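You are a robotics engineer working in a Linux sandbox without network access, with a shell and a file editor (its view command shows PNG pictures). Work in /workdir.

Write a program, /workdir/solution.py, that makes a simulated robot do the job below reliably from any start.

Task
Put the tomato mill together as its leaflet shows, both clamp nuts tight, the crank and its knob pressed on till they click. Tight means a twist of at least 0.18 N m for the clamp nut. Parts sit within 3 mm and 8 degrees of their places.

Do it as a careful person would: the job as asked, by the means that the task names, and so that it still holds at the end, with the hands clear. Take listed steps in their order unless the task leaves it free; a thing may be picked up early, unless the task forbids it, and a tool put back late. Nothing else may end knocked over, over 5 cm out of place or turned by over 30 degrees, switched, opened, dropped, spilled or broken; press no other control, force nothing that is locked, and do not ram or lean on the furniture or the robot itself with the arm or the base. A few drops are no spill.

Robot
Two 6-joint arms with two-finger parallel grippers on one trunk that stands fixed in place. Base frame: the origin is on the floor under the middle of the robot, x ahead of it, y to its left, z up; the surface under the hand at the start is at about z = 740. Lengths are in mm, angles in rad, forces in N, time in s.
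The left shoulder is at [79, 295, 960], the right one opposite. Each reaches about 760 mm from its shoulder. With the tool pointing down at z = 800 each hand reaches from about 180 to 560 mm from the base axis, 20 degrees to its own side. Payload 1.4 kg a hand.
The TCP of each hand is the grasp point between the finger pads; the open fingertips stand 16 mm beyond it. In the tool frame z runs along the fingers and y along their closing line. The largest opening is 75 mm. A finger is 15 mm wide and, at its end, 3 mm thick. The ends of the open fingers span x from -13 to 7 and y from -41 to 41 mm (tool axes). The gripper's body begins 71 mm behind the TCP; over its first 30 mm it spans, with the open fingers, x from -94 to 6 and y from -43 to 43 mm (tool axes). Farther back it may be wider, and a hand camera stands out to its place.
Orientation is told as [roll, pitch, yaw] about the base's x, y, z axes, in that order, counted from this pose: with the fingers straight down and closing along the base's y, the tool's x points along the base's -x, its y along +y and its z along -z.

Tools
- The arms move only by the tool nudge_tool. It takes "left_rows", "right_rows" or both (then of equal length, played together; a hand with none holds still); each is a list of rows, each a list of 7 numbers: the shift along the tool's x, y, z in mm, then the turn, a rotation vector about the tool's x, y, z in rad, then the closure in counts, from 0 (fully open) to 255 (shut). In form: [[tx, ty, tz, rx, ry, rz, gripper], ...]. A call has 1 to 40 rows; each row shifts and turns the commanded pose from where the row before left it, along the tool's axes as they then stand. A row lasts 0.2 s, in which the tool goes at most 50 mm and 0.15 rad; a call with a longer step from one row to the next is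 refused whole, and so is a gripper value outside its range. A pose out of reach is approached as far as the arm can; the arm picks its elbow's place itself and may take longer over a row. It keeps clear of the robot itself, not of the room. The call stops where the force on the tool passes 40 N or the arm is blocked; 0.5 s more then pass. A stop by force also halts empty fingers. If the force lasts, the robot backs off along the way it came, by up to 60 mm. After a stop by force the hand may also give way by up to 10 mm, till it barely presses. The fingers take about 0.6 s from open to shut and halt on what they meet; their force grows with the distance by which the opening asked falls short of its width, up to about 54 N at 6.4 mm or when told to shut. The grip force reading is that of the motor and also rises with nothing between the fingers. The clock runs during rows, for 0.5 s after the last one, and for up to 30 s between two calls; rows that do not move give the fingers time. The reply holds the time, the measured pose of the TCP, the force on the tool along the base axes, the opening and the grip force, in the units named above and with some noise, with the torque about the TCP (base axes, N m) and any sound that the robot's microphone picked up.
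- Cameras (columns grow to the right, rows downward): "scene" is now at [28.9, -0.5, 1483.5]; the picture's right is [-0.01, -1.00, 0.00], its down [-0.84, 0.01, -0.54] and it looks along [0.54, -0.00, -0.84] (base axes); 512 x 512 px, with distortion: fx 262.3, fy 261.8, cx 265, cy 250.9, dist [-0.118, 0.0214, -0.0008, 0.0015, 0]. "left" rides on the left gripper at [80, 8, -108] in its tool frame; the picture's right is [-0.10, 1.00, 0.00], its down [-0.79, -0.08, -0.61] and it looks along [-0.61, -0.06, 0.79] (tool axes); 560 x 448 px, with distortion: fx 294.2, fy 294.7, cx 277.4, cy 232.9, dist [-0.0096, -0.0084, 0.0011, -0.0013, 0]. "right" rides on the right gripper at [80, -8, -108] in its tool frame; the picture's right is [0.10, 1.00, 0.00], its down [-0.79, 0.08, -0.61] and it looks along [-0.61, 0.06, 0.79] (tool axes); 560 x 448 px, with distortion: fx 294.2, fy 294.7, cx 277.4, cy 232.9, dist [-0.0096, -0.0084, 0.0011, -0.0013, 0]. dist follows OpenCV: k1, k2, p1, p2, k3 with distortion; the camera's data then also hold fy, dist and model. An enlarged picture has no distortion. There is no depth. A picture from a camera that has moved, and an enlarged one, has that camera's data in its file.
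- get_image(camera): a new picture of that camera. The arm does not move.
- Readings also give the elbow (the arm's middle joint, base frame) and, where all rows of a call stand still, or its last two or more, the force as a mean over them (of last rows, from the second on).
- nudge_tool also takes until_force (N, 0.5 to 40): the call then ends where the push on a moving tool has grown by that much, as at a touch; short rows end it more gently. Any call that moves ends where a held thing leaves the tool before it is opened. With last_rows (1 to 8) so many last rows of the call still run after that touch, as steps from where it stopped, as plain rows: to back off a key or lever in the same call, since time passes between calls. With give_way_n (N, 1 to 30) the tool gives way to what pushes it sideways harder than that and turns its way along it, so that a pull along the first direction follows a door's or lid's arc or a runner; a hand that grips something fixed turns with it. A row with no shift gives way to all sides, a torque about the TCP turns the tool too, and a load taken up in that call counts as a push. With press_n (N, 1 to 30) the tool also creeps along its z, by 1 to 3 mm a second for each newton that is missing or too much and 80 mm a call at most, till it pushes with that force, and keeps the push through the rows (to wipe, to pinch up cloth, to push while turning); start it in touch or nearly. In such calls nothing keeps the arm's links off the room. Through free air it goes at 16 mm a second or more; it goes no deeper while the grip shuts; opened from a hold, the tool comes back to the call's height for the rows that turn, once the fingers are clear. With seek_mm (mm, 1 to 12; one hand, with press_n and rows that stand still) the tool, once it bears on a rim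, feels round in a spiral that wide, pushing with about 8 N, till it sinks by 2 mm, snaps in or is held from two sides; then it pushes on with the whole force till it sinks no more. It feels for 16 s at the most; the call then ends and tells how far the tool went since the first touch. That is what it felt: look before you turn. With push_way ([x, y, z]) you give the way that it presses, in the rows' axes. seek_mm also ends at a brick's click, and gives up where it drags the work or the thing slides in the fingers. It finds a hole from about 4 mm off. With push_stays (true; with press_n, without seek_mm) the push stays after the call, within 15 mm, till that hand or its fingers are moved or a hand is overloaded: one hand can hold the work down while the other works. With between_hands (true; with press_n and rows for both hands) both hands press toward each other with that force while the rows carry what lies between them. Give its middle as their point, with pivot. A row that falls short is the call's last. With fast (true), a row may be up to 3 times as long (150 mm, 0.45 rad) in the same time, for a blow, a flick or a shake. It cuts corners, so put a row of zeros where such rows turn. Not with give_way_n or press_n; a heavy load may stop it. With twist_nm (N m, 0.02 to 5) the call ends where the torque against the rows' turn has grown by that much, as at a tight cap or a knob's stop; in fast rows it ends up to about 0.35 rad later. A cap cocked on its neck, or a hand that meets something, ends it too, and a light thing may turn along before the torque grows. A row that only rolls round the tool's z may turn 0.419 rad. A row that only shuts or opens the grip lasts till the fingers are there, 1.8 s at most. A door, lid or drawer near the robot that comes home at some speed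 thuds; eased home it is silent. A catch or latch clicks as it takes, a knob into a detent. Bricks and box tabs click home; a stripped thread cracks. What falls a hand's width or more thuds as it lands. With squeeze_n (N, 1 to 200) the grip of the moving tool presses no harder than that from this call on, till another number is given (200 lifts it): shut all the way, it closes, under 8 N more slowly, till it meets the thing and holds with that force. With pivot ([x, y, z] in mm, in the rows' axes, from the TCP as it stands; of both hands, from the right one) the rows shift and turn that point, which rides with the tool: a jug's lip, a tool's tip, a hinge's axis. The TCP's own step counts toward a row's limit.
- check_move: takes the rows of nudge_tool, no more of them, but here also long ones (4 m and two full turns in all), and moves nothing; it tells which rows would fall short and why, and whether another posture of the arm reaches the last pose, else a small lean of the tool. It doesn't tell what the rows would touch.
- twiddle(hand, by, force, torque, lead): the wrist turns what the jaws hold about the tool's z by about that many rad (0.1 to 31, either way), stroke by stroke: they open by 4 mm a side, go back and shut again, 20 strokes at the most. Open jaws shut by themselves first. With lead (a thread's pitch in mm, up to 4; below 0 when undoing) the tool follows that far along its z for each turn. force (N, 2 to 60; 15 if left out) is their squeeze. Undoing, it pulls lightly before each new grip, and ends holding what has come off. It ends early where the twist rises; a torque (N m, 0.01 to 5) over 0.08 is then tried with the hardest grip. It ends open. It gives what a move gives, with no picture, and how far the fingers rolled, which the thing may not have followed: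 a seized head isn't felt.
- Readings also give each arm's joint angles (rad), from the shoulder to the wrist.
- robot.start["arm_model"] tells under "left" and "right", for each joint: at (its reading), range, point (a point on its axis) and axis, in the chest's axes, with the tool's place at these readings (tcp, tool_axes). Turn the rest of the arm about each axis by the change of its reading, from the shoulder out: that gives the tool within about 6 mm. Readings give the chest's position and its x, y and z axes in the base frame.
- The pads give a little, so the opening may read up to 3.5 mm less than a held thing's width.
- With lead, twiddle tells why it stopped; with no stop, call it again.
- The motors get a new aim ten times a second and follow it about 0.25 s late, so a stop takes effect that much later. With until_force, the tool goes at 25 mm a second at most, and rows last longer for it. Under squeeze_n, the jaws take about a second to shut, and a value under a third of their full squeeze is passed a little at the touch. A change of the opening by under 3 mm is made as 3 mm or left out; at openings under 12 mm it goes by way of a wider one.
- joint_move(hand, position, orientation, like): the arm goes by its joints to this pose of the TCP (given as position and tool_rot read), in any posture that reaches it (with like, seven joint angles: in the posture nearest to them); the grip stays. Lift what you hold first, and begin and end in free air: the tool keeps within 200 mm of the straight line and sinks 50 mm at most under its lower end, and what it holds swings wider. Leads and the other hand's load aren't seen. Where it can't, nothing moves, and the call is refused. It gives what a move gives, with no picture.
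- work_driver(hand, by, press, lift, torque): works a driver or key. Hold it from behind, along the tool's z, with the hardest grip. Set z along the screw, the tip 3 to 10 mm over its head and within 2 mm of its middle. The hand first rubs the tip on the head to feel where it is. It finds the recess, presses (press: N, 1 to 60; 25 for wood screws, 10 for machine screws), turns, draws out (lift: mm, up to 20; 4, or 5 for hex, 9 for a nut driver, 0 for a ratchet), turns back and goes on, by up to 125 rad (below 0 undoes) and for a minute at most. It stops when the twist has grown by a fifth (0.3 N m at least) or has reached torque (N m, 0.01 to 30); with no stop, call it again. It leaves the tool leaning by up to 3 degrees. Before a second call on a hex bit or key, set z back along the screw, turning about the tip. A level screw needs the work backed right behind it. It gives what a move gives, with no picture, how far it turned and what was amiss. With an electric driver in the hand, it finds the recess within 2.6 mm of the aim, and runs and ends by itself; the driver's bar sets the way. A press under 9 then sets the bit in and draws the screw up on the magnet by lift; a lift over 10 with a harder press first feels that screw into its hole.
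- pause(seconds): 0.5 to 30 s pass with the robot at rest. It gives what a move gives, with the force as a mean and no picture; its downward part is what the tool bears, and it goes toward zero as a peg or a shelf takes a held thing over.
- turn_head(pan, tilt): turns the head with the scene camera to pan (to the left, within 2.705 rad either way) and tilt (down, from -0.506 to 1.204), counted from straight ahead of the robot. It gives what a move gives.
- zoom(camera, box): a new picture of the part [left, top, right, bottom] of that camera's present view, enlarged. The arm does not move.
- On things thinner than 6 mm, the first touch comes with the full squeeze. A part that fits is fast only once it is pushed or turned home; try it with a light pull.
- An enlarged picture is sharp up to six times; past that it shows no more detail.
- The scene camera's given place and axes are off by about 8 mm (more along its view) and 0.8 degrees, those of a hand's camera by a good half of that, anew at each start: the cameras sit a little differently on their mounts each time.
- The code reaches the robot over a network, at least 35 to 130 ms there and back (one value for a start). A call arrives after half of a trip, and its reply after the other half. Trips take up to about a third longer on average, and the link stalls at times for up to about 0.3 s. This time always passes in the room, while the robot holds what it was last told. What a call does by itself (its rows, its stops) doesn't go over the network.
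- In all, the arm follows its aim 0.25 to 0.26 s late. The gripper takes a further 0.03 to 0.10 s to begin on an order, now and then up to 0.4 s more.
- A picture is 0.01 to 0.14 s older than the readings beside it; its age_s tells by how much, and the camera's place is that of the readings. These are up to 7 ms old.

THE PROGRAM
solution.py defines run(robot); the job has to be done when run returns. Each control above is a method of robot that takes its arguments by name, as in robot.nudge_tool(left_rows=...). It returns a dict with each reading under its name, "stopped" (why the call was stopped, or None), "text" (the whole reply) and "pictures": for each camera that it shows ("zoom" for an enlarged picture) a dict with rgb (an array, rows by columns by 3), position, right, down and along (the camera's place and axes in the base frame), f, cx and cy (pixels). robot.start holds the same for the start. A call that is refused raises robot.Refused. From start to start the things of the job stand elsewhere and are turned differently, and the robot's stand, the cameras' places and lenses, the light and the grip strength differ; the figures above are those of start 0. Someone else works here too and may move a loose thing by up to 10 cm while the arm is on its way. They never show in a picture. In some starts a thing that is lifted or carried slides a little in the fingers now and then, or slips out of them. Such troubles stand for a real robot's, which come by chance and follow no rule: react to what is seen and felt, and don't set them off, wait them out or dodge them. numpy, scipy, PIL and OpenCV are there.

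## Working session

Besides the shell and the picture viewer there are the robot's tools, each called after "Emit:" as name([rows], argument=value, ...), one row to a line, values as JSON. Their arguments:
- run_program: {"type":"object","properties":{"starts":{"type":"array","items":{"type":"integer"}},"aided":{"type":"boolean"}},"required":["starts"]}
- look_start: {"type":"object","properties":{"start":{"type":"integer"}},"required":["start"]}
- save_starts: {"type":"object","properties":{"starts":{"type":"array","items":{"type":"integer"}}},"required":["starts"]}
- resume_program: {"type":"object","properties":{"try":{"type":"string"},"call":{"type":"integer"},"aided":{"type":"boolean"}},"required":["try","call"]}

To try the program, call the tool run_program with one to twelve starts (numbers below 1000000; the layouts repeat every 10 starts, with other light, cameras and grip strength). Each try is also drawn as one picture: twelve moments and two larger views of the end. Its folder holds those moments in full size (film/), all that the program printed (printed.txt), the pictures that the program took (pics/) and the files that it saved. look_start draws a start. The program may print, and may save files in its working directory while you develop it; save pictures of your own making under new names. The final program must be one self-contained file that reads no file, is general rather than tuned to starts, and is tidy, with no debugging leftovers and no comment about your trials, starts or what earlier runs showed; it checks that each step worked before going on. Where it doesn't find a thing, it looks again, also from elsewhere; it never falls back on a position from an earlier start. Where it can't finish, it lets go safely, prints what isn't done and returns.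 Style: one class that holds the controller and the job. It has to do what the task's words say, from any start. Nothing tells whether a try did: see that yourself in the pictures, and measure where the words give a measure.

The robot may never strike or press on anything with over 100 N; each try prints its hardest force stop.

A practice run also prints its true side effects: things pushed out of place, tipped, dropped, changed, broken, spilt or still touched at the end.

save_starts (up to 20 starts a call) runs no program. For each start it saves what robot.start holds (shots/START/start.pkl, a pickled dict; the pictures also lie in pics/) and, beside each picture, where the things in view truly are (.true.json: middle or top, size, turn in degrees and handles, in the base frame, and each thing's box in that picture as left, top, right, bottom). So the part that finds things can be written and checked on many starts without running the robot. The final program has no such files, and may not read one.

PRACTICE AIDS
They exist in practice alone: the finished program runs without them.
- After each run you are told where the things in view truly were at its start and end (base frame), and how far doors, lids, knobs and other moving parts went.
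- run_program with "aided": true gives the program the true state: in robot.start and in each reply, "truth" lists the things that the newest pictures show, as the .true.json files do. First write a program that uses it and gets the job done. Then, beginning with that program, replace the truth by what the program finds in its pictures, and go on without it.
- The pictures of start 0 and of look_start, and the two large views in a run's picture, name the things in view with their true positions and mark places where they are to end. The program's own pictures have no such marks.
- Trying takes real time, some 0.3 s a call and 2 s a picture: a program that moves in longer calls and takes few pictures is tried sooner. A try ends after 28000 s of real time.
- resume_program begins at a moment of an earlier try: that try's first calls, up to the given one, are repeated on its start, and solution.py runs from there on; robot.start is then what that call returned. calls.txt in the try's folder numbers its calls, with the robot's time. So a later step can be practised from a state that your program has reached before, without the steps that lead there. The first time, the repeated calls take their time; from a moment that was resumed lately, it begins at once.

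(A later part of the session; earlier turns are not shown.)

View /workdir/tmp/a.png

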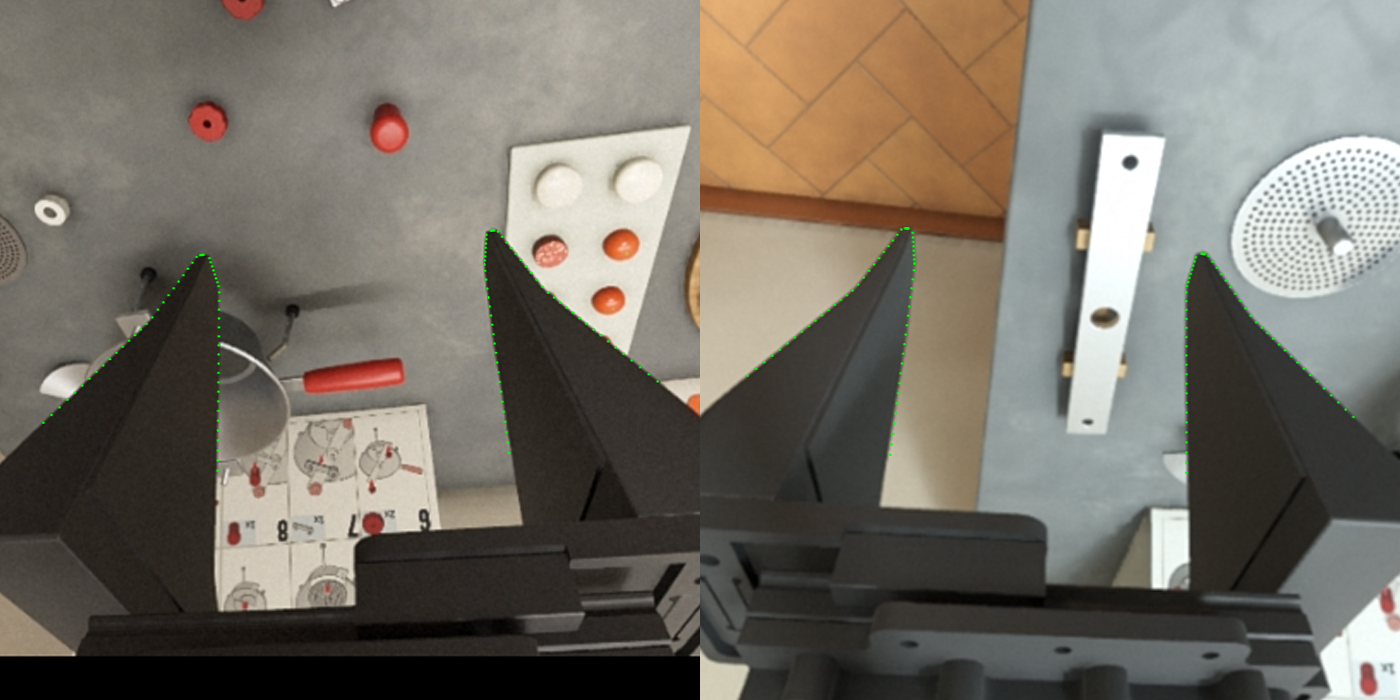

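```bash
cd /workdir && ls -la . src tools exp runs
```

```text
.:
total 48
drwxr-xr-x 10 agent agent 4096 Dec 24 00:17 .
drwxr-xr-x 22 root  root  4096 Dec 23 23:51 ..
drwxr-xr-x  2 agent agent 4096 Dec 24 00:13 exp
drwxr-xr-x  2 agent agent 4096 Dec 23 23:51 pics
drwxr-xr-x  9 agent agent 4096 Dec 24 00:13 runs
drwxr-xr-x 22 agent agent 4096 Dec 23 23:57 shots
-rw-r--r--  1 agent agent 3014 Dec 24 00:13 solution.py
drwxr-xr-x  2 agent agent 4096 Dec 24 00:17 src
drwxr-xr-x  3 agent agent 4096 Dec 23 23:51 start0
drwxr-xr-x  2 agent agent 4096 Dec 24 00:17 tmp
drwxr-xr-x  2 agent agent 4096 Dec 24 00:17 tools

exp:
total 32
drwxr-xr-x  2 agent agent 4096 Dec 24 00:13 .
drwxr-xr-x 10 agent agent 4096 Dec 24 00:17 ..
-rw-r--r--  1 agent agent 2635 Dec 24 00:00 base.py
-rw-r--r--  1 agent agent  534 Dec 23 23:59 e1.py
-rw-r--r--  1 agent agent 1104 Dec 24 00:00 e2.py
-rw-r--r--  1 agent agent  976 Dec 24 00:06 e3.py
-rw-r--r--  1 agent agent 1572 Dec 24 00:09 e4.py
-rw-r--r--  1 agent agent  379 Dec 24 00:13 e5.py

runs:
total 36
drwxr-xr-x  9 agent agent 4096 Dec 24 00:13 .
drwxr-xr-x 10 agent agent 4096 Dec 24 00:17 ..
drwxr-xr-x  4 agent agent 4096 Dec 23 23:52 001_start0
drwxr-xr-x  4 agent agent 4096 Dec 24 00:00 003_start0
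drwxr-xr-x  4 agent agent 4096 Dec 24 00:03 004_start0
drwxr-xr-x  4 agent agent 4096 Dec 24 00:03 004_start10
drwxr-xr-x  4 agent agent 4096 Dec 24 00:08 005_start0
drwxr-xr-x  4 agent agent 4096 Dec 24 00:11 006_start10
drwxr-xr-x  4 agent agent 4096 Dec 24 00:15 007_start10

src:
total 32
drwxr-xr-x  2 agent agent  4096 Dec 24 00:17 .
drwxr-xr-x 10 agent agent  4096 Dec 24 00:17 ..
-rw-r--r--  1 agent agent  8778 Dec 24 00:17 a_geometry.py
-rw-r--r--  1 agent agent 10531 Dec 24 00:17 b_edges.py

tools:
total 32
drwxr-xr-x  2 agent agent 4096 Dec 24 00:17 .
drwxr-xr-x 10 agent agent 4096 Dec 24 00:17 ..
-rw-r--r--  1 agent agent 3892 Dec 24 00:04 cv.py
-rw-r--r--  1 agent agent 1385 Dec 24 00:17 dv.py
-rw-r--r--  1 agent agent 1189 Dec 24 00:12 grid.py
-rw-r--r--  1 agent agent  647 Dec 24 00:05 kin.py
-rw-r--r--  1 agent agent  672 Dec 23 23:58 mont.py
-rw-r--r--  1 agent agent 3064 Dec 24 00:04 reg.py
```

```bash
cd /workdir && cat src/a_geometry.py src/b_edges.py
```

```text
"""Assembles the tomato mill with two soft arms, guided by the head camera and the hand cameras.

Lengths are in mm and poses are 4 x 4 matrices.  The "world" is the base frame as the head camera
sees it, with the table top at z = TABLE.  A part's own frame has its origin at the middle of its foot.
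"""
from types import SimpleNamespace

import cv2
import numpy as np

TABLE = 740.0
HANDS = ("left", "right")
UP = np.array([0.0, 0.0, 1.0])
FINGERS_DOWN = np.diag([-1.0, 1.0, -1.0])
DEG = np.pi / 180


# ---------------------------------------------------------------- poses

def skew(v):
    return np.array([[0.0, -v[2], v[1]], [v[2], 0.0, -v[0]], [-v[1], v[0], 0.0]])


def rotation(vector):
    return cv2.Rodrigues(np.array(vector, float))[0]


def rotation_vector(matrix):
    half = np.array([matrix[2, 1] - matrix[1, 2], matrix[0, 2] - matrix[2, 0], matrix[1, 0] - matrix[0, 1]]) / 2
    sine = np.linalg.norm(half)
    return half * (np.arctan2(sine, (np.trace(matrix) - 1) / 2) / sine if sine > 1e-12 else 1.0)


def pose_of(position=(0, 0, 0), axes=np.eye(3)):
    pose = np.eye(4)
    pose[:3, :3], pose[:3, 3] = axes, position
    return pose


def upright(position, yaw=0.0):
    return pose_of(position, rotation(UP * yaw))


def inverse(pose):
    return pose_of(-pose[:3, :3].T @ pose[:3, 3], pose[:3, :3].T)


def apply(pose, points):
    return np.asarray(points, float) @ pose[:3, :3].T + pose[:3, 3]


def shifted(pose, shift):
    return pose_of(pose[:3, 3] + shift, pose[:3, :3])


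def displaced(pose, step):
    """The pose shifted by step[:3] and turned about its own origin by step[3:], both in outer axes."""
    return pose_of(pose[:3, 3] + step[:3], rotation(step[3:6]) @ pose[:3, :3])


def step_between(start, end):
    return np.r_[end[:3, 3] - start[:3, 3], rotation_vector(end[:3, :3] @ start[:3, :3].T)]


def yaw_of(pose):
    return np.arctan2(pose[1, 0], pose[0, 0])


def lean_of(pose):
    return np.arccos(np.clip(pose[2, 2], -1, 1))


def wrapped(angle, period=2 * np.pi):
    return (angle + period / 2) % period - period / 2


def tool_axes(yaw, tilt=0.0):
    """Fingers down, the camera looking toward yaw, and the fingertips swung that way by tilt."""
    return rotation(UP * yaw) @ rotation([0, -tilt, 0]) @ FINGERS_DOWN


def unit(vectors):
    return vectors / np.maximum(np.linalg.norm(vectors, axis=-1, keepdims=True), 1e-12)


# ---------------------------------------------------------------- arm kinematics

JOINTS = [0, 1, 3, 4, 5, 6]
# What is learnt of each arm: joint offsets, a displacement of the tool and one of the shoulder.
ARM_SPREAD = np.r_[[2.5 * DEG] * 6, [5] * 3, [1.0 * DEG] * 3, [10] * 3, [0.7 * DEG] * 3]


def make_chain(model, chest):
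    """The six joints of robot.start["arm_model"], in the base frame."""
    return SimpleNamespace(
        axes=unit(np.array(model["axis"], float)[JOINTS]) @ chest[:3, :3].T,
        points=apply(chest, np.array(model["point"])[JOINTS]),
        angles=np.array(model["at"], float)[JOINTS],
        limits=np.array(model["range"], float)[JOINTS],
        tool=chest @ pose_of(model["tcp"], nearest_rotation(np.array(model["tool_axes"]).T)))


def nearest_rotation(matrix):
    left, _, right = np.linalg.svd(matrix)
    return left @ right


def forward(chain, angles):
    """The tool's pose at these joint angles, and its Jacobian."""
    turn, shift = np.eye(3), np.zeros(3)
    axes, points = np.empty((6, 3)), np.empty((6, 3))
    for k in range(6):
        axes[k], points[k] = turn @ chain.axes[k], turn @ chain.points[k] + shift
        turn = turn @ rotation(chain.axes[k] * (angles[k] - chain.angles[k]))
        shift = points[k] - turn @ chain.points[k]
    pose = pose_of(shift, turn) @ chain.tool
    return pose, np.vstack([np.cross(axes, pose[:3, 3] - points).T, axes.T])


def true_forward(chain, errors, angles):
    """Where the tool truly is at these joint readings, and the Jacobian of that by the arm's errors."""
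    pose, jacobian = forward(chain, angles + errors[:6])
    pose = pose @ pose_of(errors[6:9], rotation(errors[9:12]))
    shoulder = pose_of(chain.points[0])
    pose = displaced(shoulder, errors[12:]) @ inverse(shoulder) @ pose
    by_tool, by_shoulder = np.zeros((6, 6)), np.eye(6)
    by_tool[:3, :3] = by_tool[3:, 3:] = pose[:3, :3]
    by_shoulder[:3, 3:] = -skew(pose[:3, 3] - chain.points[0])
    return pose, np.hstack([jacobian, by_tool, by_shoulder])


def solve_joints(chain, goal, angles=None, errors=None):
    """Joint readings that bring the tool (as read, or with errors: truly) to the goal, or None."""
    if angles is None:
        away = goal[:3, 3] - 100 * goal[:3, 2] - chain.points[0]
        bearing, sense = np.arctan2(away[1], away[0]), chain.axes[0][2]
        roll = wrapped(np.arctan2(-goal[0, 1], goal[1, 1]) - bearing)
        angles = np.array([sense * bearing, 0.6, 1.5, 0.8, np.pi / 2, -sense * roll])
    for _ in range(25):
        pose, jacobian = forward(chain, angles) if errors is None else true_forward(chain, errors, angles)
        miss = step_between(pose, goal)
        if np.abs(miss[:3]).max() < 0.005 and np.abs(miss[3:]).max() < 2e-5:
            return angles
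        change = np.linalg.lstsq(jacobian[:, :6], miss, rcond=None)[0]
        angles = angles + change * min(1.0, 0.5 / np.abs(change).max())
        if angles[2] < 0.26:
            break
    return None


# ---------------------------------------------------------------- cameras

def camera_pose(picture):
    axes = np.array([picture["right"], picture["down"], picture["along"]], float).T
    return pose_of(picture["position"], nearest_rotation(axes))


def make_view(picture, pose):
    """A picture with its lens and its camera's pose; `clear` marks the pixels that may be used."""
    rgb = np.asarray(picture["rgb"], np.float32)
    return SimpleNamespace(
        rgb=rgb, pose=pose, clear=np.ones(rgb.shape[:2], np.float32), cache={},
        focal=np.array([picture["f"], picture.get("fy", picture["f"])], float),
        centre=np.array([picture["cx"], picture["cy"]], float),
        distortion=np.array(picture.get("dist", np.zeros(5)), float))


def project(view, points):
    local = (np.asarray(points, float) - view.pose[:3, 3]) @ view.pose[:3, :3]
    flat = local[..., :2] / np.maximum(local[..., 2:], 1.0)
    if view.distortion.any():
        k1, k2, p1, p2, k3 = view.distortion
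        x, y = flat[..., 0], flat[..., 1]
        r2 = np.minimum(x * x + y * y, 3.0)
        gain = 1 + r2 * (k1 + r2 * (k2 + r2 * k3))
        flat = np.stack([x * gain + 2 * p1 * x * y + p2 * (r2 + 2 * x * x),
                         y * gain + 2 * p2 * x * y + p1 * (r2 + 2 * y * y)], -1)
    return flat * view.focal + view.centre


def on_level(view, pixels, height):
    """The points at this height that the pixels look at."""
    pixels = np.asarray(pixels, float)
    flat = cv2.undistortPoints(((pixels - view.centre) / view.focal).reshape(-1, 1, 2), np.eye(3), view.distortion)
    rays = np.c_[flat[:, 0], np.ones(len(flat))] @ view.pose[:3, :3].T
    points = view.pose[:3, 3] + rays * (height - view.pose[2, 3]) / rays[:, 2:]
    return points.reshape(pixels.shape[:-1] + (3,))


def sample(image, pixels, border=cv2.BORDER_CONSTANT):
    grid = np.asarray(pixels, np.float32)
    values = cv2.remap(image, grid.reshape(len(grid), -1, 2), None, cv2.INTER_LINEAR, borderMode=border)
    return values.reshape(grid.shape[:-1] + image.shape[2:])


def blurred(image, sigma):
    return cv2.GaussianBlur(image, (0, 0), sigma)


def pixels_per_mm(view, point):
    return view.focal[0] / max((point - view.pose[:3, 3]) @ view.pose[:3, 2], 1.0)


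def redness(rgb):
    return (rgb[..., 0] - rgb[..., 1]) / (rgb[..., 0] + rgb[..., 1] + 20)


def mosaic(views):
    """One view made of overlapping enlargements taken from the same place."""
    focal = min(view.focal[0] for view in views)
    low = np.min([-view.centre / view.focal for view in views], 0) * focal
    high = np.max([(view.clear.shape[::-1] - view.centre) / view.focal for view in views], 0) * focal
    grid = np.stack(np.meshgrid(np.arange(low[0], high[0]), np.arange(low[1], high[1])), -1) / focal
    total, weight = np.zeros(grid.shape[:2] + (3,), np.float32), np.zeros(grid.shape[:2], np.float32)
    for view in views:
        pixels = grid * view.focal + view.centre
        inside = np.pad(np.ones(np.array(view.clear.shape) - 4, np.uint8), 2)
        share = sample(cv2.distanceTransform(inside, cv2.DIST_C, 3), pixels)
        total += sample(view.rgb, pixels) * share[..., None]
        weight += share
    whole = make_view({"rgb": total / np.maximum(weight, 1e-6)[..., None], "f": focal, "cx": -low[0], "cy": -low[1]},
                      views[0].pose)
    whole.clear = (weight > 4).astype(np.float32)
    return whole


# ---------------------------------------------------------------- outlines and their fit to a picture

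def path(corners, spacing=2.0, closed=False):
    """Points along a chain of straight edges, each with its direction: rows of six numbers."""
    corners = np.array(list(corners) + list(corners[:1]) * closed, float)
    run = np.r_[0, np.cumsum(np.linalg.norm(np.diff(corners, axis=0), axis=1))]
    count = max(2, int(round(run[-1] / spacing)))
    at = (np.arange(count) + 0.5) * run[-1] / count
    edge = np.searchsorted(run, at) - 1
    direction = unit(np.diff(corners, axis=0))[edge]
    return np.hstack([corners[edge] + direction * (at - run[edge])[:, None], direction])


def ring(radius, z, x=0.0, count=None, start=0.0, sweep=360.0, rise=0.0):
    """Points on a level circle or, with rise, on a helix; the radius may be a function of the angle."""
    count = count or int(np.clip(radius * 3 + 12, 16, 110) * sweep / 360)

    def at(share):
        angle = (start + sweep * share) * DEG
        r = radius(angle) if callable(radius) else radius
        return np.c_[x + r * np.cos(angle), r * np.sin(angle), z + rise * share]

    shares = (np.arange(count) + 0.5) / count
    return np.hstack([at(shares), unit(at(shares + 1e-4) - at(shares - 1e-4))])


def hexagon(radius, z, spacing=1.0):
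    return path([(radius * np.cos(a), radius * np.sin(a), z) for a in np.arange(6) * 60 * DEG], spacing, True)


def rectangle(x0, x1, half_width, z, spacing=2.0):
    return path([(x0, -half_width, z), (x1, -half_width, z), (x1, half_width, z), (x0, half_width, z)], spacing, True)


def shape(edges=(), posts=(), heads=(), solids=()):
    """What shows of a thing.

    edges: sharp edges.  posts: upright cylinders (x, radius, z0, z1), seen by their two sides.
    heads: rounded bodies about the z axis, as (radius, z) profiles, seen by their silhouettes.
    solids: what hides edges, as (z0, z1, test of x and y).
    """
    return SimpleNamespace(edges=list(edges), posts=list(posts), heads=list(heads), solids=list(solids))


def joined(*shapes):
    return shape(*(sum((getattr(s, kind) for s in shapes), []) for kind in ("edges", "posts", "heads", "solids")))


def tube(radius, z0, z1, x=0.0, bore=-1.0):
    return z0, z1, lambda u, v: np.abs(np.hypot(u - x, v) - (radius + bore) / 2) < (radius - bore) / 2 - 0.15


def slab(x0, x1, half_width, z0, z1):
    return z0, z1, lambda u, v: (u > x0 + 0.15) & (u < x1 - 0.15) & (np.abs(v) < half_width - 0.15)


def hidden(solids, points, eye):
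    """Which points one of the solids hides from an eye above them."""
    result = np.zeros(len(points), bool)
    slope = (eye - points)[:, :2] / np.maximum(eye[2] - points[:, 2:], 1.0)
    for z0, z1, inside in solids:
        rise = np.linspace(z0, z1, int((z1 - z0) / 2) + 2)[None, :] - points[:, 2:]
        passes = inside(points[:, :1] + slope[:, :1] * rise, points[:, 1:2] + slope[:, 1:] * rise)
        result |= (passes & (rise > 0.3)).any(1)
    return result


def outline(form, pose, eye, covers=()):
    """World points and directions of the edges that the eye sees; covers are (shape, pose) in front."""
    local = apply(inverse(pose), eye)
    rows = list(form.edges)
    for x, radius, z0, z1 in form.posts:
        away = np.hypot(local[0] - x, local[1])
        if away > 0.12 * local[2]:
            for angle in np.arctan2(local[1], local[0] - x) + np.array([-1, 1]) * np.arccos(min(radius / away, 1)):
                foot = np.array([x + radius * np.cos(angle), radius * np.sin(angle), 0])
                rows.append(path([foot + UP * z0, foot + UP * z1], max(1.0, (z1 - z0) / 20)))
    for profile in form.heads:
        profile, around = np.array(profile, float), ring(1.0, 0.0, count=48)
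        slope = (profile[:, 0].max() - around[:, :2] @ local[:2]) / max(local[2] - profile[:, 1].mean(), 1.0)
        widest = profile[np.argmax(profile[None, :, 0] + slope[:, None] * profile[None, :, 1], 1)]
        rows.append(np.c_[around[:, :2] * widest[:, :1], widest[:, 1], around[:, 3:]])
    rows = np.vstack(rows)
    points = apply(pose, rows[:, :3])
    seen = ~hidden(form.solids, rows[:, :3], local)
    for cover, cover_pose in covers:
        seen &= ~hidden(cover.solids, apply(inverse(cover_pose), points), apply(inverse(cover_pose), eye))
    return points[seen], rows[seen, 3:] @ pose[:3, :3].T


def in_picture(view, points, directions):
    """Pixels of edge points, and the edges' normals in the picture."""
    pixels = project(view, points)
    along = unit(project(view, points + 0.1 * directions) - pixels)
    return pixels, along[:, ::-1] * [1, -1]


def edge_image(view):
    """Smoothed brightness and redness, and the slope that noise alone gives them."""
    if "edges" not in view.cache:
        bright = blurred(view.rgb.mean(2), 1.0)
        red = blurred(np.maximum(redness(blurred(view.rgb, 0.7)) - 0.08, 0), 0.8)
        image = np.dstack([22 * np.sqrt(bright + 8), 220 * red])
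        slopes = [cv2.Sobel(image, -1, *order, scale=1 / 8) for order in ((1, 0), (0, 1))]
        size = np.sqrt((slopes[0] ** 2 + slopes[1] ** 2).sum(2))[view.clear > 0.5]
        view.cache["edges"] = image, slopes, max(float(np.percentile(size, 40)) if size.size else 1.0, 0.2)
    return view.cache["edges"]


def direction_field(view, sigma):
    """Per pixel, the doubled angle of the edge there, as a vector that is long where the edge is plain."""
    sigma = round(max(sigma, 0.5) * 2) / 2
    if sigma not in view.cache:
        _, (gx, gy), noise = edge_image(view)
        energy = (gx * gx + gy * gy).sum(2)
        scale = view.clear / (0.4 * energy + blurred(energy, 2.0) + (3 * noise) ** 2)
        field = np.dstack([(gx * gx - gy * gy).sum(2) * scale, (2 * gx * gy).sum(2) * scale])
        view.cache[sigma] = blurred(field, sigma) * float(np.hypot(1, sigma / 1.3))
    return view.cache[sigma]


def match_grid(view, form, pose, reach, step, covers=()):
    """How well the outline meets edges at each level shift within reach: the shifts and their scores."""
    ticks = np.arange(-int(reach / step), int(reach / step) + 1) * step
    shifts = np.stack(np.meshgrid(ticks, ticks, indexing="ij"), -1).reshape(-1, 2)
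    points, directions = outline(form, pose, view.pose[:3, 3], covers)
    if len(points) < 5:
        return shifts, np.zeros(len(shifts))
    pixels, normals = in_picture(view, points, directions)
    flow = np.stack([project(view, points + axis) - pixels for axis in np.eye(3)[:2]]).astype(np.float32)
    spots = (shifts.astype(np.float32) @ flow.reshape(2, -1)).reshape(len(shifts), -1, 2) + pixels.astype(np.float32)
    field = direction_field(view, 0.5 * step * pixels_per_mm(view, points.mean(0)))
    doubled = np.c_[normals[:, 0] ** 2 - normals[:, 1] ** 2, 2 * normals[:, 0] * normals[:, 1]].astype(np.float32)
    return shifts, sample(field, spots).reshape(len(shifts), -1) @ doubled.ravel() / len(points)


def best_match(view, form, pose, reach, turns=(0.0,), covers=()):
    """The level shift and the turn about its own axis at which a thing's outline meets the most edges."""
    step = max(1.5 / pixels_per_mm(view, pose[:3, 3]), reach / 25)
    best, best_score = pose, -1.0
    for turn in turns:
        turned = pose @ upright((0, 0, 0), turn)
        shifts, scores = match_grid(view, form, turned, reach, step, covers)
        if scores.max() > best_score:
            best, best_score = shifted(turned, np.r_[shifts[scores.argmax()], 0]), scores.max()
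    return best, best_score


def edges_across(view, pixels, normals, reach):
    """Along each normal: where edges of that direction cross it (in pixels), and how plain they are."""
    _, (gx, gy), noise = edge_image(view)
    ticks = np.arange(-reach - 0.5, reach + 0.6, 0.5)
    along = normals[:, ::-1] * [-1, 1]
    spots = pixels[:, None] + ticks[None, :, None] * normals[:, None]
    sx, sy = (sum(sample(g, spots + side * along[:, None]) for side in (-2, 0, 2)) / 3 for g in (gx, gy))
    across = np.linalg.norm(sx * normals[:, None, :1] + sy * normals[:, None, 1:], axis=2)
    aside = np.linalg.norm(sx * along[:, None, :1] + sy * along[:, None, 1:], axis=2)[:, 1:-1]
    before, here, after = across[:, :-2], across[:, 1:-1], across[:, 2:]
    peak = (here >= before) & (here > after) & (here > 1.5 * noise) & (here > 2.2 * aside)
    places = ticks[1:-1] + 0.25 * np.clip((after - before) / np.maximum(2 * here - before - after, 1e-6), -1, 1)
    return places, peak * here ** 2 / (here ** 2 + (3 * noise) ** 2), here


def refine(view, form, pose, spread, covers=(), slack=1.0):
    """Draws an outline onto the picture's edges; spread tells how far each of the six freedoms may be off.

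    Gives the pose, the share of the outline that lies on edges, the number of its points in sight and the
    covariance of the pose.
    """
    start, spread = pose, np.maximum(np.array(spread, float), 1e-6)
    scale = pixels_per_mm(view, pose[:3, 3])
    fine = max(0.7, 0.16 * scale)
    for width in np.geomspace(max(slack * scale, 1.5 * fine), fine, 5):
        points, directions = outline(form, pose, view.pose[:3, 3], covers)
        pixels, normals = in_picture(view, points, directions)
        seen = sample(view.clear, pixels) > 0.99 if len(points) else np.zeros(0, bool)
        if seen.sum() < 8:
            return SimpleNamespace(pose=start, share=0.0, count=0, covariance=np.diag(spread ** 2))
        points, pixels, normals = points[seen], pixels[seen], normals[seen]
        by_shift = np.stack([((project(view, points + 0.1 * axis) - pixels) * normals).sum(1) * 10
                             for axis in np.eye(3)], 1)
        jacobian = np.hstack([by_shift, np.cross(points - pose[:3, 3], by_shift)])
        places, plain, steep = edges_across(view, pixels, normals, np.ceil(3.5 * width))
        step, so_far = np.zeros(6), step_between(start, pose)
        for _ in range(4):
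            near = plain * np.exp(-0.5 * ((places - (jacobian @ step)[:, None]) / width) ** 2)
            pull = near * np.sqrt(steep)
            aim = (pull * places).sum(1) / (pull.sum(1) + 1e-9)
            weight = near.sum(1) / (near.sum(1) + 0.3) / (1.5 * width) ** 2
            information = jacobian.T @ (jacobian * weight[:, None]) + np.diag(spread ** -2)
            step = np.linalg.solve(information, jacobian.T @ (weight * aim) - so_far / spread ** 2)
        pose = displaced(pose, step)
    return SimpleNamespace(pose=pose, share=float(near.max(1).mean()), count=len(points),
                           covariance=np.linalg.inv(information))
```

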